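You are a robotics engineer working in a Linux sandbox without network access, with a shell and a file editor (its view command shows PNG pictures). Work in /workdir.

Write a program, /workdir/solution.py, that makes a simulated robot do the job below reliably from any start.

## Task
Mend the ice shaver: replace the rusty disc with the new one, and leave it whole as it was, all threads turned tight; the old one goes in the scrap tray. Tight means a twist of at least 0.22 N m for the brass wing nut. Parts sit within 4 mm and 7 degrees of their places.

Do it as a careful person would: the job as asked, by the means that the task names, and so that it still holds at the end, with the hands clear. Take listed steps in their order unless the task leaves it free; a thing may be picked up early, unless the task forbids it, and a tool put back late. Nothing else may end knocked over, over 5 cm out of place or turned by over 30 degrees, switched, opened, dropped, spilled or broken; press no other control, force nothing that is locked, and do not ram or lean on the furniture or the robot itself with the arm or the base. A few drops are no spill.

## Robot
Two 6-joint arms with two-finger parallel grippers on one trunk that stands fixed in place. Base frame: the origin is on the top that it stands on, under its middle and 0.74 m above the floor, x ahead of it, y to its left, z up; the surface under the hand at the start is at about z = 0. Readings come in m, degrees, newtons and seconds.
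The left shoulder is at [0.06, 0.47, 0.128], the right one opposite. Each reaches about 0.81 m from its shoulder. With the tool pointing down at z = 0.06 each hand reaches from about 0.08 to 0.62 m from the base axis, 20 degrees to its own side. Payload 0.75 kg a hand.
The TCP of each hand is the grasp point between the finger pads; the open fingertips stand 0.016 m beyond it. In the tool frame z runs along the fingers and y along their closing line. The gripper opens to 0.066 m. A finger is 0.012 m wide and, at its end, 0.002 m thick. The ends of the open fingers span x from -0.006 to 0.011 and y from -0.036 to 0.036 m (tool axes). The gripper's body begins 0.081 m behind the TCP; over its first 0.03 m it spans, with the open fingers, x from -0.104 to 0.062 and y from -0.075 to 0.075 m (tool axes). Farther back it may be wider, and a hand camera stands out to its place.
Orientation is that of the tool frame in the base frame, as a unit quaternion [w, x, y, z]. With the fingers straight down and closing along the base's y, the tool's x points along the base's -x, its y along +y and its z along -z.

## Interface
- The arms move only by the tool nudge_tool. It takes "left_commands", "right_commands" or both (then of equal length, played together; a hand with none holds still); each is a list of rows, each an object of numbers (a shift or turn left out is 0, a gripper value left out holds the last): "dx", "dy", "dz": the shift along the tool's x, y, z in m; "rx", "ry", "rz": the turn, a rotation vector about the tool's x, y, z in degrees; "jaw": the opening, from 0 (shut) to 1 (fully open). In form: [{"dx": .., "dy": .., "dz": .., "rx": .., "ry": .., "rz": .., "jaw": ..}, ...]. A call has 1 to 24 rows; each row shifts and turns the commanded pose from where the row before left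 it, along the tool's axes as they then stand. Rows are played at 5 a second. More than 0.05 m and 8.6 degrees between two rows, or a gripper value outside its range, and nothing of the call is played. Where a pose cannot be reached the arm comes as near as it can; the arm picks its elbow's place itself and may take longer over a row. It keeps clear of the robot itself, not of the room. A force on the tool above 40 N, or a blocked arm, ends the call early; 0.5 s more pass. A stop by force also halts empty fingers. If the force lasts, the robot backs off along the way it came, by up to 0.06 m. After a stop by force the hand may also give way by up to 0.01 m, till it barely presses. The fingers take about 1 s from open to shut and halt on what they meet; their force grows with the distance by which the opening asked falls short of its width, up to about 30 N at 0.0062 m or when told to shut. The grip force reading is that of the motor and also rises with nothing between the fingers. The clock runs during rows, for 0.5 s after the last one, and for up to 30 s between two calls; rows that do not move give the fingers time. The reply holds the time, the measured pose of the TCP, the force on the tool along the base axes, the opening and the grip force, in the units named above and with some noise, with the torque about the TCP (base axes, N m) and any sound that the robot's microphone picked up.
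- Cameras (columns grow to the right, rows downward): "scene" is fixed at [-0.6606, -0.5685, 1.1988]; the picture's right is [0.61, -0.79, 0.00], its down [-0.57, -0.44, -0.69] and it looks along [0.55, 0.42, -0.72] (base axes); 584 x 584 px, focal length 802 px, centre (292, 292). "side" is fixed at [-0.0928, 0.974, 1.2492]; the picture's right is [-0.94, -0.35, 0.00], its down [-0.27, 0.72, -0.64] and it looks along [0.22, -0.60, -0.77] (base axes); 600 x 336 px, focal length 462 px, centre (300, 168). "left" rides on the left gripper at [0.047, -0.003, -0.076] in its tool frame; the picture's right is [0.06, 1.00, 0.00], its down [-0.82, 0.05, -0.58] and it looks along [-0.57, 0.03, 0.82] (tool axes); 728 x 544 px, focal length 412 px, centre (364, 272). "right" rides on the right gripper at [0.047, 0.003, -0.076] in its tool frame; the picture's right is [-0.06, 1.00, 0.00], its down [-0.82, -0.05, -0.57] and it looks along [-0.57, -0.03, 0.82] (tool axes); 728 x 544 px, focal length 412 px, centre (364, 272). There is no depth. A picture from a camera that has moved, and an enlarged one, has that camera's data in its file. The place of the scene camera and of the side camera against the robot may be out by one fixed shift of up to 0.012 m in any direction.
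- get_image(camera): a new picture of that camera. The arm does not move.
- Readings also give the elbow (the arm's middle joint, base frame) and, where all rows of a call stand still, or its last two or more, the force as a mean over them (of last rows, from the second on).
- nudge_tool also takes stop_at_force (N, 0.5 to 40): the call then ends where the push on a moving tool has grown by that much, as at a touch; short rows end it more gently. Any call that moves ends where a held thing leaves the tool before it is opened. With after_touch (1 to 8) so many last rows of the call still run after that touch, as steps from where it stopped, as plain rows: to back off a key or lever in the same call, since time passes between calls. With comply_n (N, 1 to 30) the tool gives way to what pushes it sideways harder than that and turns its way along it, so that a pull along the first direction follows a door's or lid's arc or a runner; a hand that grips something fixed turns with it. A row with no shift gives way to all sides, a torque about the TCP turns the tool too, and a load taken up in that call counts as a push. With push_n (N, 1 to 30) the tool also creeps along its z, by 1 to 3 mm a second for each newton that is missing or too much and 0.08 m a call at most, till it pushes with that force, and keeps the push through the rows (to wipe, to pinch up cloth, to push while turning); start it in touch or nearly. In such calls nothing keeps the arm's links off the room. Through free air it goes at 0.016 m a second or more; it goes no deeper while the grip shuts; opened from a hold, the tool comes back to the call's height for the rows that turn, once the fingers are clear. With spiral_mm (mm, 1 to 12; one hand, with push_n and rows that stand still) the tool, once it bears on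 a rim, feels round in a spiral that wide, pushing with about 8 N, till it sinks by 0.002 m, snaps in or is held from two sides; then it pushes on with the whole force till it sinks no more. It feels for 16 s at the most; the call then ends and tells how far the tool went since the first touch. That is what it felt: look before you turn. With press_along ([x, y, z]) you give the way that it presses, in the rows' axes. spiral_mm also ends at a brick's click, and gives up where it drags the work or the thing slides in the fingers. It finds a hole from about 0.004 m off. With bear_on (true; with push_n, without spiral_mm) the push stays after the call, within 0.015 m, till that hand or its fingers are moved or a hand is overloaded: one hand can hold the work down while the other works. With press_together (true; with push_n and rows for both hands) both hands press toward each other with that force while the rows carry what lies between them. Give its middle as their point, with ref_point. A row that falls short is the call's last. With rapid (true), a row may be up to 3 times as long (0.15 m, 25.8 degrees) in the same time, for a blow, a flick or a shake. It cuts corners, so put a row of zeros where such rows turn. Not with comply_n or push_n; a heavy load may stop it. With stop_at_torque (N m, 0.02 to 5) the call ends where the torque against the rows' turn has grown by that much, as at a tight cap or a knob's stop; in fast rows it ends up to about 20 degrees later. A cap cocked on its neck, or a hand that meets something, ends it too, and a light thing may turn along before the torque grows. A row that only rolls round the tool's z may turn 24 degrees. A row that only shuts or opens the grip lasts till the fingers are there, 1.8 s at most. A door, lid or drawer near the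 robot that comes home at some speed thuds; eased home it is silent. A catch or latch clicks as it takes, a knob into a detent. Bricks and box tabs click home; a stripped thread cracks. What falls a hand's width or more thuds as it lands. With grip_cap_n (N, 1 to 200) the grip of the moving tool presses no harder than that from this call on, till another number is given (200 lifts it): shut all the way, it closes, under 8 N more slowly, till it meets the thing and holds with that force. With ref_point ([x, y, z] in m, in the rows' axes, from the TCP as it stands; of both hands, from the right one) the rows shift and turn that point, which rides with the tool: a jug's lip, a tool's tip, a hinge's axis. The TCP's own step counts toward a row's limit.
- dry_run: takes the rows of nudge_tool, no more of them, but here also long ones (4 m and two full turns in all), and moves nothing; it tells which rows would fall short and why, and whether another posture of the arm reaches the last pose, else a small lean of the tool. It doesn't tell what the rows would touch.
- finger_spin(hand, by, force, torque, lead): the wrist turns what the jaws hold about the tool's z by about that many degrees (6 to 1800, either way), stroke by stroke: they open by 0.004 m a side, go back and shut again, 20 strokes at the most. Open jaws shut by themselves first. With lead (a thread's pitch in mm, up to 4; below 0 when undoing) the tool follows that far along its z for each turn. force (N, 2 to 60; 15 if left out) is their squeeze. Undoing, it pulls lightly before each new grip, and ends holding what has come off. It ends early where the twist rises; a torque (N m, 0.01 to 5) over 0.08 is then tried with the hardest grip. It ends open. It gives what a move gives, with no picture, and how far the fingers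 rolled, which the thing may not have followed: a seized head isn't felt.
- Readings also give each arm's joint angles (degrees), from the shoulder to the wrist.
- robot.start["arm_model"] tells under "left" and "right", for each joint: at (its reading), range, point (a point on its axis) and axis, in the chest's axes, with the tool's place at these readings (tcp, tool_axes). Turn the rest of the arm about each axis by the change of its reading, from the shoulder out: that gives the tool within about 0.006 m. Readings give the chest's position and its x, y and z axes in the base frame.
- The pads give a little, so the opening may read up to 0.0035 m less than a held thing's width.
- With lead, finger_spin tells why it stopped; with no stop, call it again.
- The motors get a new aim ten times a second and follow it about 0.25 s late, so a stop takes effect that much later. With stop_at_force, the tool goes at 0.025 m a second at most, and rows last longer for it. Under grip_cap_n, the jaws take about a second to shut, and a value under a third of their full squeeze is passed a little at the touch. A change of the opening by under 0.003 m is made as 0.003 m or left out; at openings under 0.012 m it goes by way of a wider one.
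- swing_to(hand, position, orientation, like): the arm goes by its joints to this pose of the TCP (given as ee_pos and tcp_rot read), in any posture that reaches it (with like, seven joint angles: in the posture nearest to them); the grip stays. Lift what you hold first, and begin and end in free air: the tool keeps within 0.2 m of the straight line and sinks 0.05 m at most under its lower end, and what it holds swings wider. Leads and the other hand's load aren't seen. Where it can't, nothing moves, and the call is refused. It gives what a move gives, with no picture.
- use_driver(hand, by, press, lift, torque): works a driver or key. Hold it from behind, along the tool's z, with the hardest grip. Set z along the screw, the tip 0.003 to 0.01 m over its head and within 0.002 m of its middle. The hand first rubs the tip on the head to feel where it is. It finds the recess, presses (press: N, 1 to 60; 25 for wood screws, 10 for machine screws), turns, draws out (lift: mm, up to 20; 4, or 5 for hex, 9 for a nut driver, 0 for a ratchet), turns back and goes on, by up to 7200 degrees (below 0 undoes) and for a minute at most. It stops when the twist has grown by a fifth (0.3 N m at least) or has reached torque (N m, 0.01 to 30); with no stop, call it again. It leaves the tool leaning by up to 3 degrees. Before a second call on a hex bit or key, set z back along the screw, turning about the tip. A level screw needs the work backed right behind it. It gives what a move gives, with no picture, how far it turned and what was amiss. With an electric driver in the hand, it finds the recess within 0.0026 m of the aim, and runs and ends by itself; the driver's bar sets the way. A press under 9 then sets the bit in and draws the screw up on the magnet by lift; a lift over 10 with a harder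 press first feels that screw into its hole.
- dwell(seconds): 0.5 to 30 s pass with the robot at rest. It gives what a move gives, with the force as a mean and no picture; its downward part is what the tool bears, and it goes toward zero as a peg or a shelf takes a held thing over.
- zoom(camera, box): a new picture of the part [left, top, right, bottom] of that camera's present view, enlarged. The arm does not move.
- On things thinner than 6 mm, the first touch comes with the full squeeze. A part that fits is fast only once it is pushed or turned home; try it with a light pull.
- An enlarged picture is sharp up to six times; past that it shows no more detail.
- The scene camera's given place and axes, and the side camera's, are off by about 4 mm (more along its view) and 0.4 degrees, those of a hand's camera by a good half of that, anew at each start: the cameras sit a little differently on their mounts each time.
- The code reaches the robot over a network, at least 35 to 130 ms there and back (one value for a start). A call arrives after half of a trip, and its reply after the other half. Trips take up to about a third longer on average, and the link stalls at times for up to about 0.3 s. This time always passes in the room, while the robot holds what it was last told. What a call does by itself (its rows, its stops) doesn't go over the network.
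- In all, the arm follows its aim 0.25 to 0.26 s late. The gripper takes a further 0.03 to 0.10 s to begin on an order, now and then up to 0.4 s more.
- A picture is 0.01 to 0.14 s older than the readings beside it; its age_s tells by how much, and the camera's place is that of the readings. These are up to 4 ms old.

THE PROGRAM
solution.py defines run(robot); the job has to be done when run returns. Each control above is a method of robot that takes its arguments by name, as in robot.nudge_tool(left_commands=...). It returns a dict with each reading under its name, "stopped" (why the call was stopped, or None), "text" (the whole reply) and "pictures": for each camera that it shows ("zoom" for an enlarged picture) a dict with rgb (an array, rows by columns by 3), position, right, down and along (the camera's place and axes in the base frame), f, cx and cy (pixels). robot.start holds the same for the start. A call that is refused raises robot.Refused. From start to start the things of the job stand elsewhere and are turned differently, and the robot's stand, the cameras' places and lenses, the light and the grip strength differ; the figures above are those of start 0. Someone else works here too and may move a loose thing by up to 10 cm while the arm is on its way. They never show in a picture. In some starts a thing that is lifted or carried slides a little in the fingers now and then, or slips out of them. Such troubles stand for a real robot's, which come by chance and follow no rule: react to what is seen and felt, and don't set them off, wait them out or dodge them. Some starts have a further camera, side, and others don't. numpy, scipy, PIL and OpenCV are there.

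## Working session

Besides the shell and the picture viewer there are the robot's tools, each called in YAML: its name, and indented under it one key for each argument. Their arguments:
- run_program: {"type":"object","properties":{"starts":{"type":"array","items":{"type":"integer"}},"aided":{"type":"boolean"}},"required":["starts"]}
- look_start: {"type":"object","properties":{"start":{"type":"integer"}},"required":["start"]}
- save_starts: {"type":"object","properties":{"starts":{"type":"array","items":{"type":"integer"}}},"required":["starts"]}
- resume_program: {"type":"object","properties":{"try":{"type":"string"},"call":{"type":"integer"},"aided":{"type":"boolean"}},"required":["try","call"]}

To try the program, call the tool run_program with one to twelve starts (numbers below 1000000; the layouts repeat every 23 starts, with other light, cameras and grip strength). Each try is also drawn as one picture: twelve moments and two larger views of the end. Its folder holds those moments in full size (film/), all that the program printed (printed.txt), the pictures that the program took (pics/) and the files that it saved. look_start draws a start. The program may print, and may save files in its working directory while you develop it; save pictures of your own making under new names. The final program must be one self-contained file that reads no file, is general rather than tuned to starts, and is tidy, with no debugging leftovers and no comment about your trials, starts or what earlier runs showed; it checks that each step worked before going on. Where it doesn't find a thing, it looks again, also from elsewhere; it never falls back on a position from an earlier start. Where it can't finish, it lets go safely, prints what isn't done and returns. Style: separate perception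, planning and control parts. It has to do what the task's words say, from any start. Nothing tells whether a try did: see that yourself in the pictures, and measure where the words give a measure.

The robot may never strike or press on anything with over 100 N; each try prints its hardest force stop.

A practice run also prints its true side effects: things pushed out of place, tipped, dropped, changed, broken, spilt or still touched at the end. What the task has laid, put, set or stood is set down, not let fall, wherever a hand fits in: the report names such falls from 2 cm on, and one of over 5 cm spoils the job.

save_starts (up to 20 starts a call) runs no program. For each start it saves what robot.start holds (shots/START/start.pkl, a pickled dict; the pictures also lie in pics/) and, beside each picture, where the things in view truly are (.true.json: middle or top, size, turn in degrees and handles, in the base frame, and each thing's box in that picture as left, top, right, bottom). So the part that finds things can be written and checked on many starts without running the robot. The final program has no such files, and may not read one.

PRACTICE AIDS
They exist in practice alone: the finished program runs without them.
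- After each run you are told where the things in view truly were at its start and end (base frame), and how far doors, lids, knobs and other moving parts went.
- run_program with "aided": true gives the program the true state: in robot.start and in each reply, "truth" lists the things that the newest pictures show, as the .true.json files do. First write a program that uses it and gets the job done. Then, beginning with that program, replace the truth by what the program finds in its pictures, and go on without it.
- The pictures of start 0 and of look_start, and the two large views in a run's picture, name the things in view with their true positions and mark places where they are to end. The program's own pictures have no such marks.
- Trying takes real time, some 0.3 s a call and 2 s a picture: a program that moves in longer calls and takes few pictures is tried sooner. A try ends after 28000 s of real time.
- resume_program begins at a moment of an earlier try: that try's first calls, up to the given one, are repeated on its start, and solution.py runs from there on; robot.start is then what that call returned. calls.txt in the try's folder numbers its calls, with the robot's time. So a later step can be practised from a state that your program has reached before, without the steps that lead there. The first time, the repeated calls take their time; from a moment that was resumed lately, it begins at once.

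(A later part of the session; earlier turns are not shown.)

```bash
cd /workdir; cat src/20_shapes.py src/30_vision.py
```

```text
# =============================================================================
# Drawings of the shaver's parts and of the fingers
# =============================================================================

WOOD, RED, DARK, WHITE, STEEL, BRASS, RUST, BROWN, HOLE, GREEN, FINGER = range(11)
COLOURS = np.array([(195, 155, 95), (145, 28, 28), (45, 43, 42), (190, 185, 170), (150, 148, 142),
                    (190, 150, 35), (120, 80, 55), (85, 40, 20), (0, 0, 0), (50, 125, 80), (18, 17, 15)], float)


def expected_contrast():
    """Direction of the colour change between two materials; zero where gloss makes it unsure."""
    table = unit(COLOURS[None] - COLOURS[:, None])
    unsure = [(STEEL, WHITE), (BRASS, WOOD), (STEEL, BRASS), (DARK, FINGER), (DARK, BROWN), (RED, BROWN)]
    for one, other in unsure + [(HOLE, material) for material in range(len(COLOURS))]:
        table[one, other] = table[other, one] = 0
    for grey in (STEEL, WHITE):
        table[WOOD, grey] = unit(np.array([-0.6, -0.1, 0.8]))
        table[grey, WOOD] = -table[WOOD, grey]
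    return table


def expected_clarity():
    """How far an edge between two materials can be relied on."""
    table = 1 - 0.6 * np.eye(len(COLOURS))
    table[FINGER, FINGER] = 0
    table[FINGER, DARK] = table[DARK, FINGER] = 0.3
    return table


CONTRAST, CLARITY = expected_contrast(), expected_clarity()


def box(xs, ys, zs, material, trust=1.0):
    return Hull([(x, y, z) for x in xs for y in ys for z in zs], material, trust)


def block(xs, ys, zs, material, trust=1.0):
    """A box, in millimetres."""
    return box(*(np.array(span) * MM for span in (xs, ys, zs)), material, trust)


def lathe(outer, low, high, material, inner=0.0, at=(0, 0), slot=0.0, trust=1.0):
    """A tube, in millimetres."""
    return Tube(outer * MM, low * MM, high * MM, material, inner * MM, np.array(at) * MM, slot * MM, trust)


SIDES = (-1, 1)
POST = 78


def draw_frame():
    solids = [block((46.1, 64.3), (-65, 65), (0, 5.8), RED), lathe(65.9, 70, 81.7, RED, inner=42),
              lathe(60.1, 81.7, 93.8, RED, inner=51.9, slot=17.6)]
    for s in SIDES:
        solids += [block((-64.5, 64.5), (s * 65, s * 97.7), (0, 6), RED),
                   block((-13.6, 13.6), (s * 64, s * 90.2), (6, 81), RED),
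                   lathe(8.8, 81, 150, RED, at=(0, s * POST)), lathe(3.1, 150, 169, STEEL, at=(0, s * POST))]
        solids += [lathe(4.5, 6, 6.5, STEEL, at=(t * 47.5, s * 81.5)) for t in SIDES]
    return solids


def draw_disc(material):
    solids = [lathe(50, 0, 4, material), lathe(8, 4, 18, material)]
    solids += [block((s * 49, s * 60), (-6, 6), (0, 4), material) for s in SIDES]
    cut = block((12, 40), (-1, 1), (3, 4.1), DARK).corners
    return solids + [Hull(cut @ turn(angle * UP).T, DARK) for angle in range(30, 360, 60)]


def draw_drum():
    return [lathe(50.1, 0, 52, WHITE, inner=46.5)] + [
        lathe(50.2, z - 0.95, z + 0.95, DARK, inner=49) for z in (14.8, 36.9)]


def draw_spindle():
    return [lathe(44.6, 8, 12.6, STEEL), lathe(6, 12.6, 93, STEEL),
            block((-3.5, 3.5), (-3.5, 3.5), (93, 109), STEEL)]


def draw_bar():
    return [block((-13.85, 13.85), (-92, 92), (0, 11.9), RED), lathe(12.9, 11.9, 26.1, BRASS, inner=7.4)] + [
        lathe(4, 11.8, 12, HOLE, at=(0, s * POST)) for s in SIDES]


def draw_nut():
    wing = [(6, 1.9), (16.85, 7.75), (19.8, 15.35), (16.9, 22.4), (11.05, 21.6), (6, 9)]
    return [lathe(8.1, 0, 10.7, BRASS, inner=4.8)] + [
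        Hull(np.array([(t * 1.7, s * y, z) for y, z in wing for t in SIDES]) * MM, BRASS) for s in SIDES]


def draw_wheel():
    solids = [lathe(49.9, 2, 11.4, DARK, inner=40.3), lathe(7.8, 11.4, 38.5, BROWN, at=(0, -41.9), trust=0.3)]
    for s in SIDES:
        solids += [block((s * 4.45, s * 13.5), (-13.5, 13.5), (0, 17.6), DARK),
                   block((-4.45, 4.45), (s * 4.45, s * 13.5), (0, 17.6), DARK),
                   block((s * 13.5, s * 41), (-4.5, 4.5), (4, 9.2), DARK),
                   block((-4.5, 4.5), (s * 13.5, s * 41), (4, 9.2), DARK)]
    return solids


def draw_finger(side):
    """One finger in the tool's axes, with the jaws shut."""
    blade = [(x, y, z) for x, z in ((8.4, 16.1), (-1.7, 16.0)) for y in (0, 1.5)]
    blade += [(x, y, z) for x, z in ((20.5, -45.2), (-23.6, -45.8)) for y in (6.07, 29)]
    root = [(x, y, z) for y in (5.5, 24) for x, z in ((25, -45), (30, -49), (32, -57), (30, -72), (-17, -72), (-17, -45))]
    return [Hull(np.array(corners) * [1, side, 1] * MM, FINGER, trust) for corners, trust in ((blade, 1), (root, 0))]


FRAME = draw_frame()
FINGERS = {side: draw_finger(side) for side in SIDES}


# =============================================================================
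# Perception
# =============================================================================

class Picture:
    """One picture with its pinhole camera."""

    def __init__(self, data, camera=None):
        self.rgb = data["rgb"].astype(np.float32)
        self.focal = float(data["f"])
        self.centre = np.array([data["cx"], data["cy"]]) - 0.5
        self.size = np.array(self.rgb.shape[1::-1])
        axes = Rotation.from_matrix(np.c_[data["right"], data["down"], data["along"]]).as_matrix()
        self.camera = pose(data["position"], axes) if camera is None else camera
        self._blurred = {}

    @property
    def eye(self):
        return self.camera[:3, 3]

    def seen_from(self, camera):
        """The same picture with its camera at another pose."""
        other = copy.copy(self)
        other.camera = camera
        return other

    def project(self, points):
        local = (points - self.eye) @ self.camera[:3, :3]
        return self.centre + self.focal * local[..., :2] / np.maximum(local[..., 2:], 1e-4)

    def rays(self, pixels):
        local = np.c_[(pixels - self.centre) / self.focal, np.ones(len(pixels))]
        return unit(local @ self.camera[:3, :3].T)

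    def shows(self, pixels, margin=3):
        return ((pixels > margin) & (pixels < self.size - 1 - margin)).all(-1)

    def colours(self, pixels, blur):
        """Colours at a two-dimensional array of pixel positions."""
        if blur not in self._blurred:
            self._blurred[blur] = cv2.GaussianBlur(self.rgb, (0, 0), blur)
        return cv2.remap(self._blurred[blur], pixels.astype(np.float32), None,
                         cv2.INTER_LINEAR, borderMode=cv2.BORDER_REPLICATE)


Body = namedtuple("Body", "solids pose")
Hits = namedtuple("Hits", "distance normal material")
Edges = namedtuple("Edges", "point normal contrast weight owner")
Support = namedtuple("Support", "share count")


def cast(bodies, eye, rays):
    """What each ray meets first."""
    distance = np.where(rays[:, 2] < -1e-3, -eye[2] / np.minimum(rays[:, 2], -1e-3), 5.0)
    normal = np.tile(UP, (len(rays), 1))
    material = np.full(len(rays), WOOD)
    for body in bodies:
        origin = apply(inverse(body.pose), eye)
        local = rays @ body.pose[:3, :3]
        offsets = np.array([solid.centre for solid in body.solids]) - origin
        reach = (offsets ** 2).sum(1) - np.array([solid.radius for solid in body.solids]) ** 2
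        close = offsets @ local.T > np.where(reach > 0, np.sqrt(np.abs(reach)), -np.inf)[:, None]
        for solid, mask in zip(body.solids, close):
            index = np.flatnonzero(mask)
            if len(index):
                found, facing = solid.hit(origin, local[index])
                nearer = found < distance[index]
                index = index[nearer]
                distance[index], material[index] = found[nearer], solid.material
                normal[index] = facing[nearer] @ body.pose[:3, :3].T
    return Hits(distance, normal, material)


def outline(picture, bodies, spacing):
    """Points along all edges of the bodies, with their directions, weights and owners."""
    rows = []
    for owner, body in enumerate(bodies):
        eye = apply(inverse(body.pose), picture.eye)
        for solid in body.solids:
            if solid.trust > 0:
                point, tangent = solid.edges(eye, spacing * norm(solid.centre - eye) / picture.focal)
                rows.append((apply(body.pose, point), tangent @ body.pose[:3, :3].T,
                             np.full(len(point), solid.trust), np.full(len(point), owner)))
    return [np.concatenate(column) for column in zip(*rows)]


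def visible_edges(picture, bodies, others, spacing=5.0):
    """The edges of the bodies that the picture should show, and their index in the outline."""
    points, tangents, weights, owners = outline(picture, bodies, spacing)
    pixels = picture.project(points)
    along = (picture.project(points + 1e-4 * tangents) - pixels) / 1e-4
    depth = np.linalg.norm(points - picture.eye, axis=1)
    weights = weights * np.minimum(1, np.linalg.norm(along, axis=1) * depth / picture.focal)
    scene = list(bodies) + list(others)
    index = np.flatnonzero(picture.shows(pixels))
    index = index[cast(scene, picture.eye, picture.rays(pixels[index])).distance > depth[index] - 0.3 * MM]
    normals = unit(along[index] @ [[0, 1], [-1, 0]])
    before, after = (cast(scene, picture.eye, picture.rays(pixels[index] + side * normals))
                     for side in (-1.5, 1.5))
    crease = (before.normal * after.normal).sum(1) < 0.7
    step = np.abs(before.distance - after.distance) > 5 * MM + 12 * depth[index] / picture.focal
    differs = before.material != after.material
    covered = np.minimum(before.distance, after.distance) < depth[index] - 12 * MM
    keep = (crease | step | differs) & ~covered
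    weights = weights[index] * CLARITY[before.material, after.material]
    keep &= weights > 0
    edges = (points[index], normals, CONTRAST[before.material, after.material], weights, owners[index])
    return Edges(*(column[keep] for column in edges)), index[keep]


def edge_response(picture, pixels, edges, offsets, blur):
    """How much the picture looks like each edge, at offsets across it (0 to 1)."""
    step = offsets[1] - offsets[0]
    across = np.r_[offsets[0] - step, offsets, offsets[-1] + step]
    line = pixels[:, None] + across[:, None] * edges.normal[:, None]
    sideways = 1.5 * edges.normal[:, None] @ [[0, 1], [-1, 0]]
    colours = sum(picture.colours(line + k * sideways, blur) for k in (-1, 0, 1)) / 3
    slope = (colours[:, 2:] - colours[:, :-2]) / (2 * step) * np.hypot(blur, 0.8)
    slope = slope / (colours.mean((1, 2))[:, None, None] + 40)
    size = np.linalg.norm(slope, axis=2)
    agreement = np.einsum("nsc,nc->ns", slope, edges.contrast) / (size + 1e-9)
    signed = np.abs(edges.contrast).sum(1, keepdims=True) > 0
    size = size * np.where(signed, np.clip(0.45 + 0.9 * agreement, 0.05, 1), 1)
    return size / (size + 0.07)


def edge_candidates(picture, edges, reach, count=4):
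    """The likeliest offsets of each edge in the picture, and their strengths."""
    step = max(0.5, reach / 16)
    offsets = np.arange(-reach - step, reach + 1.5 * step, step)
    response = edge_response(picture, picture.project(edges.point), edges, offsets, max(0.6, step))
    left, middle, right = response[:, :-2], response[:, 1:-1], response[:, 2:]
    peaks = np.where((middle > left) & (middle >= right) & (middle > 0.16), middle, 0)
    exact = offsets[1:-1] + step * 0.5 * (left - right) / np.minimum(left - 2 * middle + right, -1e-6)
    best = np.argsort(-peaks, axis=1)[:, :count]
    strength = np.take_along_axis(peaks, best, 1)
    return np.where(strength > 0, np.take_along_axis(exact, best, 1), 0), strength


def edge_jacobian(picture, edges, pivot):
    """Pixels that each edge moves across itself per unit of a twist about pivot."""
    local = (edges.point - picture.eye) @ picture.camera[:3, :3]
    gradient = np.c_[edges.normal, -(edges.normal * local[:, :2]).sum(1) / local[:, 2]]
    gradient = (gradient * picture.focal / local[:, 2:]) @ picture.camera[:3, :3].T
    return np.c_[gradient, np.radians(np.cross(edges.point - pivot, gradient))]


def weigh_candidates(misses, strength, width):
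    """Soft choice among the candidates of each edge; weak or distant ones count for little."""
    likelihood = strength ** 2 * np.exp(-0.5 * (misses / width) ** 2)
    return likelihood / (likelihood.sum(1, keepdims=True) + 0.04)


class Mover:
    """Bodies and cameras that a fit may move as one.

    freedom is a 6 x n matrix; each column is a twist about pivot of one standard deviation.
    """

    def __init__(self, pivot, freedom, bodies=(), pictures=()):
        self.pivot, self.freedom = np.array(pivot, float), np.asarray(freedom, float)
        self.bodies, self.pictures = list(bodies), list(pictures)
        self.amount = np.zeros(self.freedom.shape[1])
        self.spread = self.freedom @ self.freedom.T

    @property
    def motion(self):
        return motion(self.freedom @ self.amount, self.pivot)


def loose(shift, angle):
    """Freedom to shift and turn every way; each is one value or one for each axis."""
    return np.diag(np.r_[np.broadcast_to(shift, 3), np.broadcast_to(angle, 3)])


def moved(frame, movers):
    for mover in reversed(movers):
        frame = mover.motion @ frame
    return frame


def fit(pictures, scene, names, movers, reach=6.0):
    """Move the movers until the named bodies of the scene match the pictures.

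    reach is how many pixels the first guess may be off.  Returns for each name the
    share of its edges that was found and how many were expected.
    """
    stages = [max(reach / 2 ** k, 2.5) for k in range(max(0, int(np.ceil(np.log2(reach / 2.5)))) + 1)]
    bounds = np.cumsum([len(mover.amount) for mover in movers])[:-1]
    for stage in stages + [2.5]:
        bodies = {name: Body(body.solids, moved(body.pose, [m for m in movers if name in m.bodies]))
                  for name, body in scene.items()}
        rows = []
        for picture in pictures:
            view = picture.seen_from(moved(picture.camera, [m for m in movers if picture in m.pictures]))
            edges, _ = visible_edges(view, [bodies[name] for name in names],
                                     [body for name, body in bodies.items() if name not in names])
            if len(edges.point):
                blocks = []
                for mover in movers:
                    sign = np.array([(name in mover.bodies) - (picture in mover.pictures) for name in names])
                    jacobian = edge_jacobian(view, edges, apply(mover.motion, mover.pivot))
                    blocks.append(sign[edges.owner, None] * (jacobian @ mover.freedom))
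                rows.append((np.hstack(blocks), *edge_candidates(view, edges, stage), edges.weight, edges.owner))
        if not rows:
            return {name: Support(0.0, 0.0) for name in names}
        jacobian, offsets, strength, weight, owner = map(np.concatenate, zip(*rows))
        amount = np.concatenate([mover.amount for mover in movers])
        change = np.zeros_like(amount)
        for width in np.geomspace(stage / 2, max(stage / 5, 0.6), 10):
            misses = offsets - (jacobian @ change)[:, None]
            shares = weigh_candidates(misses, strength, width) * weight[:, None] / (width + 1.5) ** 2
            information = jacobian.T @ (jacobian * shares.sum(1)[:, None]) + np.eye(len(amount))
            change = np.linalg.solve(information, jacobian.T @ (shares * offsets).sum(1) - amount)
        covariance = np.linalg.inv(information)
        for mover, index in zip(movers, np.split(np.arange(len(amount)), bounds)):
            mover.amount = (amount + change)[index]
            mover.spread = mover.freedom @ covariance[np.ix_(index, index)] @ mover.freedom.T
    found = weight * (np.where(np.abs(misses) < 1.2, strength, 0).max(1) > 0.25)
    expected = [weight[owner == k].sum() for k in range(len(names))]
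    return {name: Support(found[owner == k].sum() / (expected[k] + 1e-9), expected[k])
            for k, name in enumerate(names)}


def overall(supports):
    """The supports of several bodies taken together."""
    count = sum(support.count for support in supports)
    return Support(sum(support.share * support.count for support in supports) / (count + 1e-9), count)


def redness(rgb):
    red, green, blue = np.moveaxis(rgb, -1, 0)
    return np.clip(((red - green - np.abs(green - blue)) / (red + green + 20) - 0.12) / 0.16, 0, 1)


def aim_at_red(picture, bodies, others, reach):
    """Turn of the camera that lays the drawn red paint over the red in the picture."""
    cell = 6
    margin = int(reach / cell) + 1
    columns, rows = picture.size // cell
    seen = cv2.resize(redness(picture.rgb[:rows * cell, :columns * cell]), (columns, rows),
                      interpolation=cv2.INTER_AREA)
    grid = np.stack(np.meshgrid(np.arange(-margin, columns + margin), np.arange(-margin, rows + margin)), -1)
    rays = picture.rays((grid.reshape(-1, 2) + 0.5) * cell - 0.5)
    drawn = (cast(bodies, picture.eye, rays).material == RED).reshape(grid.shape[:2]).astype(np.float32)
    free = (cast(others, picture.eye, rays).material == WOOD).reshape(grid.shape[:2])
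    seen = (seen - 0.4) * free[margin:-margin, margin:-margin]
    scores = cv2.matchTemplate(cv2.GaussianBlur(drawn, (0, 0), 1), seen.astype(np.float32), cv2.TM_CCORR)
    shift = (margin - np.array(np.unravel_index(scores.argmax(), scores.shape))[::-1]) * cell
    middle = grid[drawn > 0].mean(0) * cell if drawn.any() else picture.centre
    drawn_ray, seen_ray = picture.rays(np.array([middle, middle + shift]))
    return motion(np.r_[0, 0, 0, np.degrees(np.cross(seen_ray, drawn_ray))], picture.eye)
```

```bash
cd /workdir; cat src/40_calib.py src/60_arm.py dev/lib.py dev/base2.py
```

```text
class Calibration:
    """Where a hand and its camera truly are, in the shaver's axes, for given joint readings.

    It learns the joints' zero errors and sag, the robot's stand and the camera's
    mount from the pictures in which the shaver was found.
    """

    ZEROS, SAG, STAND, MOUNT = slice(0, 6), slice(6, 12), slice(12, 18), slice(18, 24)
    NOISE = np.diag(np.repeat([0.25 * MM, 0.07], 3) ** 2)

    def __init__(self, chain, mount, stand, doubt):
        self.chain, self.first_mount, self.first_stand = chain, mount, stand
        self.prior = np.diag(np.r_[np.full(6, 3.0), 0, 1, 1, 0, 2, 0, doubt, doubt, 1.5 * MM, 0.3, 0.3, 0.5,
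                                   np.full(3, 2 * MM), np.full(3, 0.2)] ** 2 + 1e-12)
        self.values, self.spread = np.zeros(24), self.prior.copy()
        self.sightings = []

    @property
    def stand(self):
        """The pose of the robot's base."""
        return motion(self.values[self.STAND], np.zeros(3)) @ self.first_stand

    @property
    def mount(self):
        """The pose of the camera in the tool's axes."""
        return motion(self.values[self.MOUNT], self.first_mount[:3, 3]) @ self.first_mount

    def set_mount(self, mount, spread):
        self.first_mount, self.prior[self.MOUNT, self.MOUNT] = mount, spread
        self.update()

    def levers(self, joints):
        """The lever of the hand's weight about each joint."""
        tool, points, axes = self.chain.links(joints)
        return (np.cross(apply(tool, [0, 0, -0.1]) - points, -UP) * axes).sum(1)

    def links(self, joints):
        tool, points, axes = self.chain.links(joints + self.values[self.ZEROS] + self.values[self.SAG] * self.levers(joints))
        stand = self.stand
        return stand @ tool, apply(stand, points), axes @ stand[:3, :3].T

    def tool(self, joints):
        return self.links(joints)[0]

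    def camera(self, joints):
        return self.tool(joints) @ self.mount

    def sensitivity(self, joints):
        """The camera's pose, and its twist per unit of each value."""
        tool, points, axes = self.links(joints)
        camera = tool @ self.mount
        by_joint = twists(points, axes, camera[:3, 3])
        by_stand = np.c_[np.eye(6, 3), twists(self.values[self.STAND][:3], np.eye(3), camera[:3, 3])]
        return camera, np.c_[by_joint, by_joint * self.levers(joints), by_stand, np.kron(np.eye(2), tool[:3, :3])]

    def camera_spread(self, joints):
        _, matrix = self.sensitivity(joints)
        return matrix @ self.spread @ matrix.T + self.NOISE

    def learn(self, joints, camera, spread):
        self.sightings = self.sightings[:12] + self.sightings[12:][-24:] + [(joints, camera, spread + self.NOISE)]
        self.update()

    def update(self):
        """Fit the values to all sightings; those that disagree with the rest count for less."""
        for settled in (False, True, True):
            information = np.linalg.inv(self.prior)
            pull = -information @ self.values
            for joints, seen, spread in self.sightings:
                camera, matrix = self.sensitivity(joints)
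                miss, weight = difference(seen, camera), np.linalg.inv(spread)
                if settled:
                    weight = weight / (1 + miss @ weight @ miss / 20)
                information, pull = information + matrix.T @ weight @ matrix, pull + matrix.T @ weight @ miss
            self.spread = np.linalg.inv(information)
            self.values = self.values + self.spread @ pull


# =============================================================================
# Control
# =============================================================================

OPENING = 0.066


class Arm:
    """Moves one hand to true poses, making up for the joints' sag and friction.

    A joint stays put until its command leaves a dead band.  The arm keeps track of
    the middle and the half width of each band, and commands to its edge to move.
    """

    def __init__(self, robot, side, stand, doubt):
        self.robot, self.side = robot, side
        self.chain = Chain(robot.start["arm_model"][side], np.array(robot.start["chest position"]))
        self.read(robot.start)
        self.aim = self.joints
        mount = inverse(self.chain.tool(self.joints)) @ Picture(robot.start["pictures"][side]).camera
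        self.calibration = Calibration(self.chain, mount, stand, doubt)
        self.middle, self.heading = np.zeros(6), np.zeros(6)
        self.band = np.array([0.16, 0.55, 0.36, 0.13, 0.2, 0.15])

    def read(self, reply):
        """Take in a reply; the pose that it gives sharpens its rounded joint angles."""
        w, x, y, z = reply[f"{self.side}_tcp_rot"]
        reading = pose(reply[f"{self.side}_ee_pos"], Rotation.from_quat([x, y, z, w]).as_matrix())
        joints = np.array(reply[f"{self.side}_joint angles"])[Chain.JOINTS]
        tool, points, axes = self.chain.links(joints)
        matrix = WEIGHTS[:, None] * twists(points, axes, tool[:3, 3])
        miss = WEIGHTS * difference(reading, tool)
        self.joints = joints + np.linalg.solve(matrix.T @ matrix + np.eye(6), matrix.T @ miss)
        self.width = reply[f"{self.side}_grip_width"]
        self.reply = reply

    @property
    def tool(self):
        return self.calibration.tool(self.joints)

    def joints_for(self, goal):
        """The joint angles for a pose, with the wrist's roll inside its range."""
        limits = self.chain.limits + np.outer([-1, 1], [0, 0, 0, 0, 0, 360])
        joints = solve_joints(self.calibration.links, goal, self.joints, limits)
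        joints[5] = wrap(joints[5])
        return solve_joints(self.calibration.links, goal, joints, self.chain.limits)

    def send(self, rows, **options):
        for first in range(0, len(rows), 24):
            self.read(self.robot.nudge_tool(**{f"{self.side}_commands": rows[first:first + 24]}, **options))
            if self.reply["stopped"]:
                raise Failure(self.reply["stopped"])

    def play(self, aims, **options):
        """Command a series of joint angles, five a second."""
        poses = [self.chain.tool(joints) for joints in [self.aim] + list(aims)]
        steps = [inverse(before) @ after for before, after in zip(poses, poses[1:])]
        self.aim = aims[-1]
        self.send([dict(zip(("dx", "dy", "dz", "rx", "ry", "rz"),
                            map(float, np.r_[step[:3, 3], turn_vector(step[:3, :3])]))) for step in steps], **options)

    def path_to(self, goal, step):
        """Joint angles along the straight line to a pose."""
        start, end = self.tool, self.joints_for(goal)
        change = end - self.joints
        turning = max(abs(change[5] - change[0]), np.abs(change[:5]).max())
        count = int(max(norm(goal[:3, 3] - start[:3, 3]) / step, turning / 6.5)) + 1
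        path = []
        for share in np.arange(1, count) / count:
            joints = self.joints + share * change
            place = pose(start[:3, 3] + share * (goal - start)[:3, 3], self.calibration.tool(joints)[:3, :3])
            path.append(solve_joints(self.calibration.links, place, joints, self.chain.limits))
        return path + [end]

    def move(self, goal, step=0.03, free=True):
        """Go straight to a pose; in free air, learn from where the joints come to rest."""
        before, path = self.joints, self.path_to(goal, step)
        steps = np.diff([before] + path, axis=0)
        headings = np.sign(steps) * (np.abs(steps) * len(path) > 0.05)
        aims = list(path + self.middle + headings * self.band)
        if len(path) > 1:
            aims.insert(0, before + self.middle + headings[0] * self.band)
        self.play(aims)
        if free:
            heading = headings[-1]
            lag = (path[-1] - self.joints) * (heading != 0)
            if np.abs(path[-1] - before).max() > 3:
                self.middle = self.middle + 0.85 * lag
            else:
                reversed_ = heading * self.heading < 0
                self.band = np.maximum(0.05, self.band + 0.2 * reversed_ * heading * lag)
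                self.middle = self.middle + np.where(reversed_, 0.35, 0.6) * lag
        self.heading = np.where(headings[-1] != 0, headings[-1], self.heading)

    def settle(self, goal, across=0.6 * MM, along=1.0 * MM, tries=10):
        """Correct the pose until it is within the given distances across and along the vertical."""
        for _ in range(tries):
            miss = difference(goal, self.tool)
            if norm(miss[:2]) < across and abs(miss[2]) < along and norm(miss[3:]) < 0.7:
                return True
            lean = miss[3:] * min(1, 0.25 / (norm(miss[3:]) + 1e-9))
            self.move(motion(np.r_[0, 0, 0, -lean], goal[:3, 3]) @ goal)
        return False

    def relax(self):
        """Stop pushing: command the middle of each dead band."""
        self.play([self.joints + self.middle])

    def jaws(self, width):
        self.send([{"jaw": float(np.clip(width / OPENING, 0, 1))}])

    def picture(self, around=None, radius=None):
        """A picture of the hand's camera, enlarged on a ball round a point if one is given."""
        whole = Picture(self.robot.start["pictures"][self.side], self.calibration.camera(self.joints))
        if around is None:
            return Picture(self.robot.get_image(camera=self.side)["pictures"][self.side], whole.camera)
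        half = np.clip(whole.focal * radius / norm(around - whole.eye) / whole.size[1], 0.09, 0.5) * whole.size
        middle = np.clip(whole.project(around), half, whole.size - half)
        box = [float(value) for value in np.r_[middle - half, middle + half]]
        return Picture(self.robot.zoom(camera=self.side, box=box)["pictures"]["zoom"], whole.camera)
import glob,pickle,json,os,time
for _f in sorted(glob.glob('/workdir/src/*.py')): exec(compile(open(_f).read(),_f,'exec'))
from PIL import Image
def overlay(pic,groups,others=(),scale=2,spacing=3,crop=None):
    im=cv2.resize(pic.rgb.astype(np.uint8),None,fx=scale,fy=scale,interpolation=cv2.INTER_CUBIC)
    cols=[(0,255,255),(0,255,0),(255,0,255),(60,120,255),(255,255,255),(255,255,0),(255,128,0)]
    for k,b in enumerate(groups):
        if not any(s.trust>0 for s in b.solids): continue
        e,_=visible_edges(pic,[b],[g for g in groups if g is not b]+list(others),spacing)
        for p in (pic.project(e.point)+0.5)*scale-0.5:
            cv2.circle(im,(int(round(p[0]*16)),int(round(p[1]*16))),12,cols[k%len(cols)],-1,cv2.LINE_AA,4)
    return im
def sheet(ims,cols,out='/tmp/a.png',maxw=1900):
    h=max(i.shape[0] for i in ims);w=max(i.shape[1] for i in ims)
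    W=np.zeros((h*((len(ims)+cols-1)//cols),w*cols,3),np.uint8)
    for k,i in enumerate(ims): W[(k//cols)*h:(k//cols)*h+i.shape[0],(k%cols)*w:(k%cols)*w+i.shape[1]]=i
    if W.shape[1]>maxw: W=cv2.resize(W,None,fx=maxw/W.shape[1],fy=maxw/W.shape[1],interpolation=cv2.INTER_AREA)
    Image.fromarray(W).save(out)
np.set_printoptions(precision=4,suppress=True,linewidth=170)
exec(open('/workdir/dev/lib.py').read())
np.set_printoptions(precision=2,suppress=True,linewidth=190,floatmode='fixed',sign=' ')
def down(yaw,lean=0): return turn(yaw*UP)@turn([0,-lean,0])@np.diag([-1.,1,-1])
def truth(r,name): return [t for t in r.get('truth',[]) if t['name']==name]
S6=np.repeat([1000,1],3)
SOL=dict(frame=FRAME,old=draw_disc(RUST),drum=draw_drum(),spindle=draw_spindle(),bar=draw_bar(),nutL=draw_nut(),nutR=draw_nut(),wheel=draw_wheel())
HOME=dict(frame=pose(),old=pose((0,0,.082)),drum=pose((0,0,.086)),spindle=pose((0,0,.092)),bar=pose((0,0,.150)),nutL=pose((0,.078,.1623)),nutR=pose((0,-.078,.1623)),wheel=pose((0,0,.185)))
def fingers(a,tool=None):
    tool=a.tool if tool is None else tool
    return {f'{a.side}{s}':Body(FINGERS[s],tool@pose((0,s*a.width/2,0))) for s in SIDES}
class W:
    def __init__(s,robot,state=None):
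        s.robot=robot; s.n=0; s.shots=[]
        if state:
            d=pickle.load(open(state,'rb'))
            import types
            s.scene={k:Body(SOL[k],p) for k,p in d['scene'].items()}
            for h in 'LR':
                a=Arm.__new__(Arm); a.__dict__.update(d[h]); a.robot=s
                cal=d[h+'c']; a.chain=Chain.__new__(Chain); a.chain.__dict__.update(d[h+'k'])
                a.calibration=Calibration.__new__(Calibration); a.calibration.__dict__.update(cal); a.calibration.chain=a.chain
                setattr(s,h,a)
            s.start=d['start']; s.extra=d['extra']; s.n=d['n']
            return
        s.start=robot.start; s.extra={}
        c=truth(robot.start,'cross bar')[0]['centre']
        stand=pose((-c[0]+0.005,-c[1]-0.004,0))
        s.L=Arm(s,'left',stand,0.02); s.R=Arm(s,'right',stand,0.02)
        s.scene={k:Body(SOL[k],HOME[k]) for k in SOL}
    def __getattr__(s,name):
        def f(**k):
            s.n+=1; r=getattr(s.robot,name)(**k); s.last=r
            return r
        return f
    def save(s,tag):
        d=dict(scene={k:b.pose for k,b in s.scene.items()},start=s.start,extra=s.extra,n=s.n)
        for h in 'LR':
            a=getattr(s,h); d[h]={k:v for k,v in a.__dict__.items() if k not in('robot','chain','calibration')}
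            d[h+'k']=a.chain.__dict__; d[h+'c']={k:v for k,v in a.calibration.__dict__.items() if k!='chain'}
        pickle.dump(d,open(f'state_{tag}.pkl','wb')); print('SAVED',tag,'call',s.n)
    def keep(s,tag,a,p):
        s.shots.append(dict(tag=tag,side=a.side,rgb=p.rgb.astype(np.uint8),focal=p.focal,centre=p.centre,camera=p.camera,tool=s.L.tool,width=s.L.width,scene={k:b.pose for k,b in s.scene.items()},truth=s.last.get('truth')))
        pickle.dump(s.shots,open('shots.pkl','wb'))
        Image.fromarray(p.rgb.astype(np.uint8)).save(f'v{len(s.shots):02d}_{tag}.png')
    def snap(s,tag,a,at=None,r=None):
        p=a.picture(None if at is None else np.array(at,float),r); s.keep(tag,a,p); return p
    def mount(s,a):
        pics=[];scene={};names=[]
        mv=None
        cal=a.calibration; mount=cal.first_mount; 
        for i,w in enumerate((0.066,0.03)):
            a.jaws(w); a.send([{}]); off=pose((i*1.,0,1))
            p=a.picture().seen_from(pose((0,0,1))@mount)
            sc=fingers(a,pose((0,0,1)))
            mv=Mover(p.eye,loose(2.2*MM,0.15) if mv is None else np.linalg.cholesky(mv.spread),pictures=[p])
            sup=fit([p],sc,list(sc),[mv],24 if i==0 else 5)
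            mount=pose((0,0,-1))@mv.motion@p.camera
            print('mount',a.side,overall(sup.values()),mount[:3,3]*1000,np.sqrt(np.diag(mv.spread))*S6)
        cal.set_mount(mount,mv.spread+np.diag(np.repeat([0.2*MM,0.05],3)**2))
        a.jaws(0.066)
    def locate(s,a,coarse=False,p=None,names=None):
        p=p or a.picture(); pred=p.camera
        names=names or [k for k,b in s.scene.items() if norm(b.pose[:2,3])<0.09 and k!='wheel']
        sc={**s.scene,**fingers(a)}
        if coarse:
            m=aim_at_red(p,list(s.scene.values()),list(fingers(a).values()),150)
            p=p.seen_from(m@p.camera); sc.update(fingers(a,m@a.tool))
            mv=Mover(p.eye,loose(0.015,3),pictures=[p],bodies=fingers(a))
            fit([p],sc,names,[mv],16); p=p.seen_from(mv.motion@p.camera); sc.update(fingers(a,mv.motion@m@a.tool))
        mv=Mover(p.eye,loose(0.005,1),pictures=[p],bodies=fingers(a))
        sup=overall(fit([p],sc,names,[mv],8).values()); cam=mv.motion@p.camera
        print('locate',a.side,'%.2f %d'%sup,difference(cam,pred)*S6,np.sqrt(np.diag(mv.spread))*S6)
        if sup.share>0.6: a.calibration.learn(a.joints,cam,mv.spread)
        return p.seen_from(cam)
    def go(s,a,p,yaw,lean=0,settle=False,**k):
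        G=pose(p,down(yaw,lean)); a.move(G,**k)
        if settle: s.settle(a,G)
        return G
    def settle(s,a,G,**k):
        n=s.n; e=difference(G,a.tool)*S6; ok=a.settle(G,**k); print('settle',e,'->',difference(G,a.tool)*S6,s.n-n,ok)
    def say(s,tag,a=None):
        a=a or s.L; r=a.reply; T=a.tool
        print(tag,'t',r['time_s'],'tool',T[:3,3]*1000,'yaw %.1f'%yaw_of(T@np.diag([-1,1,-1,1])),'w',a.width,'F',r[a.side+'_force'],'M',r[a.side+'_wrist_torque'],r['stopped'])
    def tr(s,*names):
        for t in s.last.get('truth',[]):
            if any(n in t['name'] for n in names): print('   truth',t['name'],t.get('centre'),t.get('size'),t['yaw'],t.get('tilt'),t.get('foot_top_z'))
    def calibrate(s):
        L,R=s.L,s.R
        s.go(L,(0.03,0.13,0.30),-80); s.mount(L); s.locate(L,True)
        for p,yaw,lean in(((0.10,0.06,0.28),-130,0),((-0.03,0.1,0.29),-40,0),((0.0,0.04,0.29),-90,0),((0.03,0.16,0.2),-100,10),((0.12,0.0,0.27),-180,0),((0.02,0.1,0.29),-90,0)):
            if p[2]<0.25: s.go(L,(p[0],p[1],0.28),yaw)
            s.go(L,p,yaw,lean); s.locate(L,len(L.calibration.sightings)<3)
            if p[2]<0.25: s.go(L,(p[0],p[1],0.28),yaw)
        print(L.calibration.values[:12],L.calibration.stand[:3,3]*1000,L.calibration.values[18:]*S6)
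        s.go(L,(0.03,0.16,0.30),-80)
        R.calibration.first_stand=L.calibration.stand; R.calibration.prior[12,12]=R.calibration.prior[13,13]=0.003**2
        s.go(R,(0.16,-0.25,0.27),90); s.mount(R)
        for p,yaw,lean in(((0.10,-0.18,0.26),115,10),((0.0,-0.2,0.22),90,30),((0.17,-0.15,0.16),135,35),((0.15,-0.16,0.24),130,30)):
            s.go(R,p,yaw,lean); s.locate(R,len(R.calibration.sightings)<3)
        print(R.calibration.values[:12],R.calibration.stand[:3,3]*1000,R.calibration.values[18:]*S6)
def put(w,x,y,yaw,zt,width,name,top=0.27,T=None):
    L=w.L
    w.go(L,(*L.tool[:2,3],top),yaw_of(L.tool@np.diag([-1,1,-1,1])))
    w.go(L,(x,y,top),yaw)
    w.go(L,(x,y,zt+0.012),yaw,settle=True)
    w.go(L,(x,y,zt+0.004),yaw,step=0.004)
    w.go(L,(x,y,zt-0.001),yaw,step=0.003,free=False); w.say('put '+name); w.tr(name)
    L.relax(); L.jaws(width); w.say('open'); w.tr(name)
    w.go(L,(x,y,zt+0.04),yaw,step=0.008); w.snap(name[-4:]+'_p',L); w.tr(name)
    w.go(L,(x,y,top),yaw)
```

```bash
cd /workdir; cat solution.py | head -80; ls runs/015_start3 runs/014_start3 | head -100; cat tools/mont.py; cat dev/bundle.py dev/model0.py
```

```text
exec(open('/workdir/dev/base2.py').read())
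def run(robot):
    w=W(robot,'/workdir/runs/014_start3/state_nuts.pkl')
    L,R=w.L,w.R
    w.go(L,(0,-0.003,0.26),-90); L.jaws(0.05); w.locate(L); w.snap('bar0',L); w.snap('bar0R',R,(0,0,0.17),0.08)
    w.go(L,(0,-0.003,0.19),-90,settle=True,step=0.01)
    w.go(L,(0,-0.003,0.1705),-90,settle=True,step=0.005)
    L.jaws(0); w.say('bar'); w.snap('bar1',L); w.snap('bar1R',R,(0,0,0.17),0.08)
    w.go(L,(0,-0.003,0.19),-90,step=0.003,free=False); w.say('bar'); w.tr('bar','spindle')
    w.snap('bar2R',R,(0,0,0.17),0.08)
    w.go(L,(0,-0.003,0.235),-90,step=0.004,free=False); w.say('bar'); w.tr('bar','spindle')
    w.snap('bar3',L); w.snap('bar3R',R,(0,0,0.18),0.08); del w.scene['bar']
    put(w,0.16,0.36,-90,0.0205,0.045,'bar')
    w.save('bar')
    w.go(L,(0,-0.003,0.26),-90); L.jaws(0.03); w.locate(L); w.snap('sp0',L); w.snap('sp0R',R,(0,0,0.15),0.08)
    w.go(L,(0,-0.003,0.225),-90,settle=True,step=0.01)
    w.go(L,(0,-0.003,0.203),-90,settle=True,step=0.005)
    L.jaws(0); w.say('spindle'); w.snap('sp1',L); w.tr('spindle')
    w.go(L,(0,-0.003,0.275),-90,step=0.005,free=False); w.say('sp'); w.tr('drum','spindle')
    w.snap('sp2',L); w.snap('sp2R',R,(0,0,0.19),0.09); del w.scene['spindle']
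    put(w,-0.125,0.17,-150,0.111,0.03,'spindle',top=0.30)
    w.save('spindle')
    w.go(L,(0.0483,-0.003,0.24),-90); L.jaws(0.03); w.locate(L); w.snap('dr0',L)
    w.go(L,(0.0483,-0.003,0.165),-90,settle=True,step=0.01)
    w.go(L,(0.0483,-0.003,0.136),-90,settle=True,step=0.005)
    L.jaws(0); w.say('drum'); w.snap('dr1',L); w.tr('drum')
    w.go(L,(0.0483,-0.003,0.16),-90,step=0.003,free=False); w.say('dr'); w.tr('drum','disc')
    w.snap('dr2',L); w.snap('dr2R',R,(0,0,0.13),0.08); 
    w.go(L,(0.0483,-0.003,0.24),-90,step=0.008,free=False); w.say('dr'); w.tr('drum','disc'); del w.scene['drum']
    put(w,0.225,0.2,-90,0.05,0.03,'drum')
    w.save('drum')
    w.go(L,(0,-0.003,0.22),-90); L.jaws(0.04); w.locate(L); w.snap('di0',L); w.snap('di0R',R,(0,0,0.09),0.07)
    w.go(L,(0,-0.003,0.13),-90,settle=True,step=0.01)
    w.go(L,(0,-0.003,0.105),-90,settle=True,step=0.005)
    L.jaws(0); w.say('disc'); w.snap('di1',L); w.tr('disc')
    w.go(L,(0,-0.003,0.135),-90,step=0.003,free=False); w.say('di'); w.tr('disc')
    w.snap('di2',L); w.snap('di2R',R,(0,0,0.1),0.07); 
    w.go(L,(0,-0.003,0.22),-90,step=0.008,free=False); w.snap('di3R',R,(0,0,0.09),0.07)
    w.save('disc')
runs/014_start3:
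calls.txt
film
film.png
pics
printed.txt
shots.pkl
solution.py
state_nuts.pkl
v01_ nut_p.png
v02_nutR.png
v03_ nut_p.png
v04_bar0.png
v05_bar0R.png
v06_bar1.png
v07_bar1R.png
v08_bar2R.png
v09_bar3.png
v10_bar3R.png

runs/015_start3:
calls.txt
film
film.png
pics
printed.txt
shots.pkl
solution.py
state_bar.pkl
state_disc.pkl
state_drum.pkl
state_spindle.pkl
v01_bar0.png
v02_bar0R.png
v03_bar1.png
v04_bar1R.png
v05_bar2R.png
v06_bar3.png
v07_bar3R.png
v08_bar_p.png
v09_sp0.png
v10_sp0R.png
v11_sp1.png
v12_sp2.png
v13_sp2R.png
v14_ndle_p.png
v15_dr0.png
v16_dr1.png
v17_dr2.png
v18_dr2R.png
v19_drum_p.png
v20_di0.png
v21_di0R.png
v22_di1.png
v23_di2.png
v24_di2R.png
v25_di3R.png
import sys
from PIL import Image, ImageDraw
out=sys.argv[1]; cols=int(sys.argv[2]); fs=sys.argv[3:]
ims=[Image.open(f).convert('RGB') for f in fs]
w=max(i.width for i in ims);h=max(i.height for i in ims)
rows=(len(ims)+cols-1)//cols
W=Image.new('RGB',(w*cols,h*rows))
for k,im in enumerate(ims):
    ImageDraw.Draw(im).text((4,4),fs[k].split('/')[-1],fill=(255,255,0))
    W.paste(im,((k%cols)*w,(k//cols)*h))
if W.width>1900: W=W.resize((1900,int(W.height*1900/W.width)),Image.LANCZOS)
W.save(out)
# dimension fit: views = list of dict(pic=Picture, key=camera key, parts=[(name, pose key)]), poses = {key: pose}
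def bundle(views,dims,poses,free_dims,free_poses,shapes,iters=4,reach=(6,4,3,3),cam_sig=(.01,2),extra=lambda v:[],dim_sig=2.0):
    dims=dict(dims); d0=dict(dims); keys=sorted({v['key'] for v in views},key=str)
    fp=list(free_poses)
    nd=len(free_dims); n=nd+6*len(fp)+6*len(keys)
    for it in range(iters):
        S=shapes(dims); Sd=[shapes({**dims,k:dims[k]+1e-3}) for k in free_dims]
        rows=[]
        for v in views:
            p=v['pic']; B=[Body(S[a],poses[k]) for a,k in v['parts']]
            e,idx=visible_edges(p,B,extra(v),4)
            off,st=edge_candidates(p,e,reach[min(it,len(reach)-1)])
            J=np.zeros((len(idx),n),np.float32); Je=edge_jacobian(p,e,p.eye)
            P0=outline(p,B,4)[0]
            for j,S1 in enumerate(Sd):
                P1=outline(p,[Body(S1[a],poses[k]) for a,k in v['parts']],4)[0]
                if P1.shape==P0.shape:
                    dP=(P1-P0)[idx]/1e-3; dP[np.linalg.norm(dP,axis=1)>0.01]=0
                    J[:,j]=(Je[:,:3]*dP).sum(1)
            owner=np.concatenate([np.full(len(outline(p,[b],4)[0]),i) for i,b in enumerate(B)])[idx]
            for i,(a,k) in enumerate(v['parts']):
                if k in fp:
                    c=nd+6*fp.index(k); J[owner==i,c:c+6]=(edge_jacobian(p,e,poses[k][:3,3])*free_poses[k])[owner==i]
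            c=nd+6*len(fp)+6*keys.index(v['key']); J[:,c:c+6]=Je*np.repeat(cam_sig,3)
            rows.append((J,off,st,e.weight))
        J,off,st,w=[np.concatenate(x) for x in zip(*rows)]
        x=np.zeros(n); prior=np.ones(n); prior[:nd]=1/dim_sig**2; x0=np.zeros(n); x0[:nd]=[dims[k]-d0[k] for k in free_dims]
        r=reach[min(it,len(reach)-1)]
        for width in np.geomspace(r/2,max(r/4,0.7),8):
            mis=off-(J@x)[:,None]; sh=weigh_candidates(mis,st,width)*w[:,None]/(width+1.5)**2
            H=J.T.astype(float)@(J*sh.sum(1)[:,None])+np.diag(prior)
            x=np.linalg.solve(H,J.T@(sh*off).sum(1)-prior*x0)
        sd=np.sqrt(np.diag(np.linalg.inv(H)))
        for j,k in enumerate(free_dims): dims[k]+=x[j]
        for j,k in enumerate(fp): poses[k]=motion(x[nd+6*j:nd+6*j+6]*free_poses[k],poses[k][:3,3])@poses[k]
        for v in views:
            c=nd+6*len(fp)+6*keys.index(v['key']); p=v['pic']
            p.camera=inverse(motion(x[c:c+6]*np.repeat(cam_sig,3),p.eye))@p.camera
        print(it,'support',((np.where(np.abs(mis)<1.2,st,0).max(1)>0.25)@w)/w.sum(),flush=True)
    print(', '.join(f'{k}={dims[k]:.2f}({sd[j]:.2f})' for j,k in enumerate(free_dims)))
    return dims
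# parametric drawings, for measuring dimensions
DIM={'foot_x': 64.48, 'foot_y0': 64.97, 'foot_y1': 97.68, 'foot_h': 6.05, 'screw_x': 47.5, 'screw_r': 4.5, 'rail_x0': 46.08, 'rail_x1': 64.27, 'rail_h': 5.73, 'leg_x': 13.59, 'leg_y0': 64.03, 'leg_y1': 90.15, 'leg_h': 80.96, 'post_r': 8.8, 'post_y': 78.0, 'ring_r': 65.9, 'ring_z0': 69.9, 'ring_z1': 81.58, 'ring_ri': 42.0, 'wall_ri': 51.92, 'wall_ro': 60.16, 'wall_z': 93.71, 'slot': 17.6, 'stud_r': 3.07, 'stud_z': 168.96, 'drum_ro': 50.11, 'drum_ri': 46.53, 'drum_h': 52.0, 'line1': 14.76, 'line2': 36.89, 'line_w': 1.88, 'plate_r': 44.61, 'plate_z0': 8.0, 'plate_z1': 12.66, 'rod_r': 5.96, 'rod_z': 93, 'sq': 3.47, 'sq_z': 108.8, 'bar_y': 92.0, 'bar_x': 13.83, 'bar_h': 11.83, 'bush_r': 12.9, 'bush_ri': 7.38, 'bush_z': 26.11, 'hole_r': 4.0, 'hub': 13.52, 'hub_h': 17.6, 'hub_i': 4.44, 'rim_ro': 49.86, 'rim_ri': 40.28, 'rim_z0': 2, 'rim_z1': 11.4, 'spoke_w': 4.51, 'spoke_z0': 4, 'spoke_z1': 9.2, 'knob_y': 41.87, 'knob_r': 7.76, 'knob_z': 38.5, 'nut_r': 8.08, 'nut_ri': 4.8, 'nut_h': 10.67, 'wing_t': 1.69, 'w0y': 6.06, 'w0z': 1.88, 'w1y': 16.85, 'w1z': 7.74, 'w2y': 19.81, 'w2z': 15.36, 'w3y': 16.92, 'w3z': 22.39, 'w4y': 11.05, 'w4z': 21.61, 'w5y': 6.03, 'w5z': 8.99, 'disc_r': 50.0, 'disc_h': 4.0, 'tab_x': 60.0, 'tab_w': 6.0, 'dk_r': 8.0, 'dk_h': 18.0, 'cut0': 12.0, 'cut1': 40.0, 'cut_w': 1.0, 'screw_y': 81.5, 'f_a': 6, 'f_b': -6, 'f_t': 1, 'f_z': 16, 'f_c': 22, 'f_d': -22, 'f_g': 2, 'f_T': 28, 'f_T2': 28, 'm_x0': 10, 'm_x1': 30, 'm_z0': -70, 'm_z1': -45, 'm_y0': 2, 'm_y1': 25}
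def shapes(d):
    class N: pass
    n=N(); n.__dict__.update({k:v*MM for k,v in d.items()})
    S={}
    f=[]
    for s in(-1,1):
        f+=[box((-n.foot_x,n.foot_x),(s*n.foot_y0,s*n.foot_y1),(0,n.foot_h),RED),
            box((-n.leg_x,n.leg_x),(s*n.leg_y0,s*n.leg_y1),(n.foot_h,n.leg_h),RED),
            Tube(n.post_r,n.leg_h,0.150,RED,at=(0,s*n.post_y)),Tube(n.stud_r,0.150,n.stud_z,STEEL,at=(0,s*n.post_y))]
        f+=[Tube(n.screw_r,n.foot_h,n.foot_h+0.0005,STEEL,at=(t*n.screw_x,s*n.screw_y)) for t in(-1,1)]
    f+=[box((n.rail_x0,n.rail_x1),(-n.foot_y0,n.foot_y0),(0,n.rail_h),RED),Tube(n.ring_r,n.ring_z0,n.ring_z1,RED,inner=n.ring_ri),
        Tube(n.wall_ro,n.ring_z1,n.wall_z,RED,inner=n.wall_ri,slot=n.slot)]
    S['frame']=f
    S['drum']=[Tube(n.drum_ro,0,n.drum_h,WHITE,inner=n.drum_ri)]+[Tube(n.drum_ro+1e-4,z-n.line_w/2,z+n.line_w/2,DARK,inner=n.drum_ro-1e-3) for z in(n.line1,n.line2)]
    S['spindle']=[Tube(n.plate_r,n.plate_z0,n.plate_z1,STEEL),Tube(n.rod_r,n.plate_z1,n.rod_z,STEEL),box((-n.sq,n.sq),(-n.sq,n.sq),(n.rod_z,n.sq_z),STEEL)]
    S['bar']=[box((-n.bar_x,n.bar_x),(-n.bar_y,n.bar_y),(0,n.bar_h),RED),Tube(n.bush_r,n.bar_h,n.bush_z,BRASS,inner=n.bush_ri)]+[Tube(n.hole_r,n.bar_h-1e-4,n.bar_h+1e-4,HOLE,at=(0,s*n.post_y)) for s in(-1,1)]
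    w=[Tube(n.rim_ro,n.rim_z0,n.rim_z1,DARK,inner=n.rim_ri),Tube(n.knob_r,n.rim_z1,n.knob_z,BROWN,at=(0,-n.knob_y),trust=0.3)]
    for s in(-1,1):
        w+=[box((s*n.hub_i,s*n.hub),(-n.hub,n.hub),(0,n.hub_h),DARK),box((-n.hub_i,n.hub_i),(s*n.hub_i,s*n.hub),(0,n.hub_h),DARK),
            box((s*n.hub,s*(n.rim_ri+1e-3)),(-n.spoke_w,n.spoke_w),(n.spoke_z0,n.spoke_z1),DARK),box((-n.spoke_w,n.spoke_w),(s*n.hub,s*(n.rim_ri+1e-3)),(n.spoke_z0,n.spoke_z1),DARK)]
    S['wheel']=w
    S['nut']=[Tube(n.nut_r,0,n.nut_h,BRASS,inner=n.nut_ri)]+[Hull([(t*n.wing_t,s*d[f'w{i}y']*MM,d[f'w{i}z']*MM) for i in range(6) for t in(-1,1)],BRASS) for s in(-1,1)]
    for name,mat in(('new',STEEL),('old',RUST)):
        S[name]=[Tube(n.disc_r,0,n.disc_h,mat),Tube(n.dk_r,n.disc_h,n.dk_h,mat)]+[box((s*(n.disc_r-1e-3),s*n.tab_x),(-n.tab_w,n.tab_w),(0,n.disc_h),mat) for s in(-1,1)]
        S[name]+=[Hull(box((n.cut0,n.cut1),(-n.cut_w,n.cut_w),(n.disc_h-1e-3,n.disc_h+1e-4),DARK).corners@turn((30+60*k)*UP).T,DARK) for k in range(6)]
    for name,s in(('fp',1),('fm',-1)):
        S[name]=[Hull([(x,s*y,n.f_z) for x in(n.f_a,n.f_b) for y in(0,n.f_t)]+[(n.f_c,s*n.f_g,-.045),(n.f_d,s*n.f_g,-.045),(n.f_c,s*n.f_T,-.045),(n.f_d,s*n.f_T,-.045)],FINGER),Hull([(x*MM,s*y*MM,z*MM) for y in(5.5,24) for x,z in((22,-45),(27,-49),(29,-57),(27,-72),(-20,-72),(-20,-45))],FINGER,0)]
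    return S

DIM.update(f_a=6.4,f_b=-3.6,f_t=1.2,f_z=16.5,f_c=20,f_d=-18,f_g=2,f_T=25)
DIM.update(f_b=-3.75,f_t=1.5,f_c=17.59,f_d=-26.47,f_g=6.07,f_T=28.96)
```

```bash
cd /workdir; python3 tools/mont.py /tmp/m.png 2 start0/pics/000_scene.png start0/pics/000_side.png start0/pics/000_left.png start0/pics/000_right.png; ls shots/3 shots/3/pics; cat shots/3/pics/*scene*.true.json | head -c 3500
```

```text
shots/3:
pics
start.pkl

shots/3/pics:
000_left.json
000_left.png
000_left.true.json
000_right.json
000_right.png
000_right.true.json
000_scene.json
000_scene.png
000_scene.true.json
000_side.json
000_side.png
000_side.true.json
{"time_s": 0.0, "things": [{"name": "new disc", "centre": [0.18, 0.316, 0.009], "size": [0.1, 0.12, 0.018], "yaw": -58.0, "tilt": 0, "foot_top_z": [0.0, 0.018], "box": [222, 225, 270, 267]}, {"name": "ice drum", "centre": [0.13, 0.1, 0.112], "size": [0.1, 0.098, 0.052], "yaw": -90.0, "tilt": 0, "foot_top_z": [0.086, 0.138], "box": [248, 266, 306, 327]}, {"name": "press spindle", "centre": [0.13, 0.1, 0.146], "size": [0.089, 0.089, 0.109], "yaw": -90.0, "tilt": 0, "foot_top_z": [0.092, 0.201], "box": [252, 262, 302, 309]}, {"name": "cross bar", "centre": [0.13, 0.1, 0.163], "size": [0.184, 0.028, 0.026], "yaw": -90.0, "tilt": 0, "foot_top_z": [0.15, 0.176], "box": [244, 240, 313, 324]}, {"name": "hand wheel", "centre": [0.13, 0.099, 0.206], "size": [0.1, 0.1, 0.042], "yaw": -90.0, "tilt": 1, "foot_top_z": [0.183, 0.228], "box": [246, 242, 307, 294]}, {"name": "brass wing nut", "centre": [0.13, 0.178, 0.174], "size": [0.04, 0.017, 0.023], "yaw": -90.0, "tilt": 0, "foot_top_z": [0.162, 0.185], "box": [248, 233, 260, 251]}, {"name": "brass wing nut", "centre": [0.13, 0.022, 0.173], "size": [0.04, 0.017, 0.023], "yaw": -90.0, "tilt": 0, "foot_top_z":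 [0.162, 0.185], "box": [294, 295, 308, 316]}, {"name": "rusty disc", "centre": [0.13, 0.1, 0.091], "size": [0.1, 0.12, 0.018], "yaw": -90.0, "tilt": 0, "foot_top_z": [0.082, 0.1], "box": [246, 291, 307, 322]}, {"name": "shave tray", "top": [0.21, -0.27, 0.004], "size": [0.154, 0.144], "yaw": -90.0}, {"name": "shaver leaflet", "centre": [0.496, 0.329, 0.133], "size": [0.42, 0.193, 0.265], "yaw": -82.0, "tilt": 0, "foot_top_z": [0.0, 0.265], "box": [276, 29, 486, 265]}, {"name": "scrap tray", "centre": [0.21, -0.27, 0.011], "size": [0.16, 0.15, 0.022], "yaw": -90.0, "tilt": 0, "foot_top_z": [0.0, 0.022], "box": [373, 411, 503, 536]}]}
```

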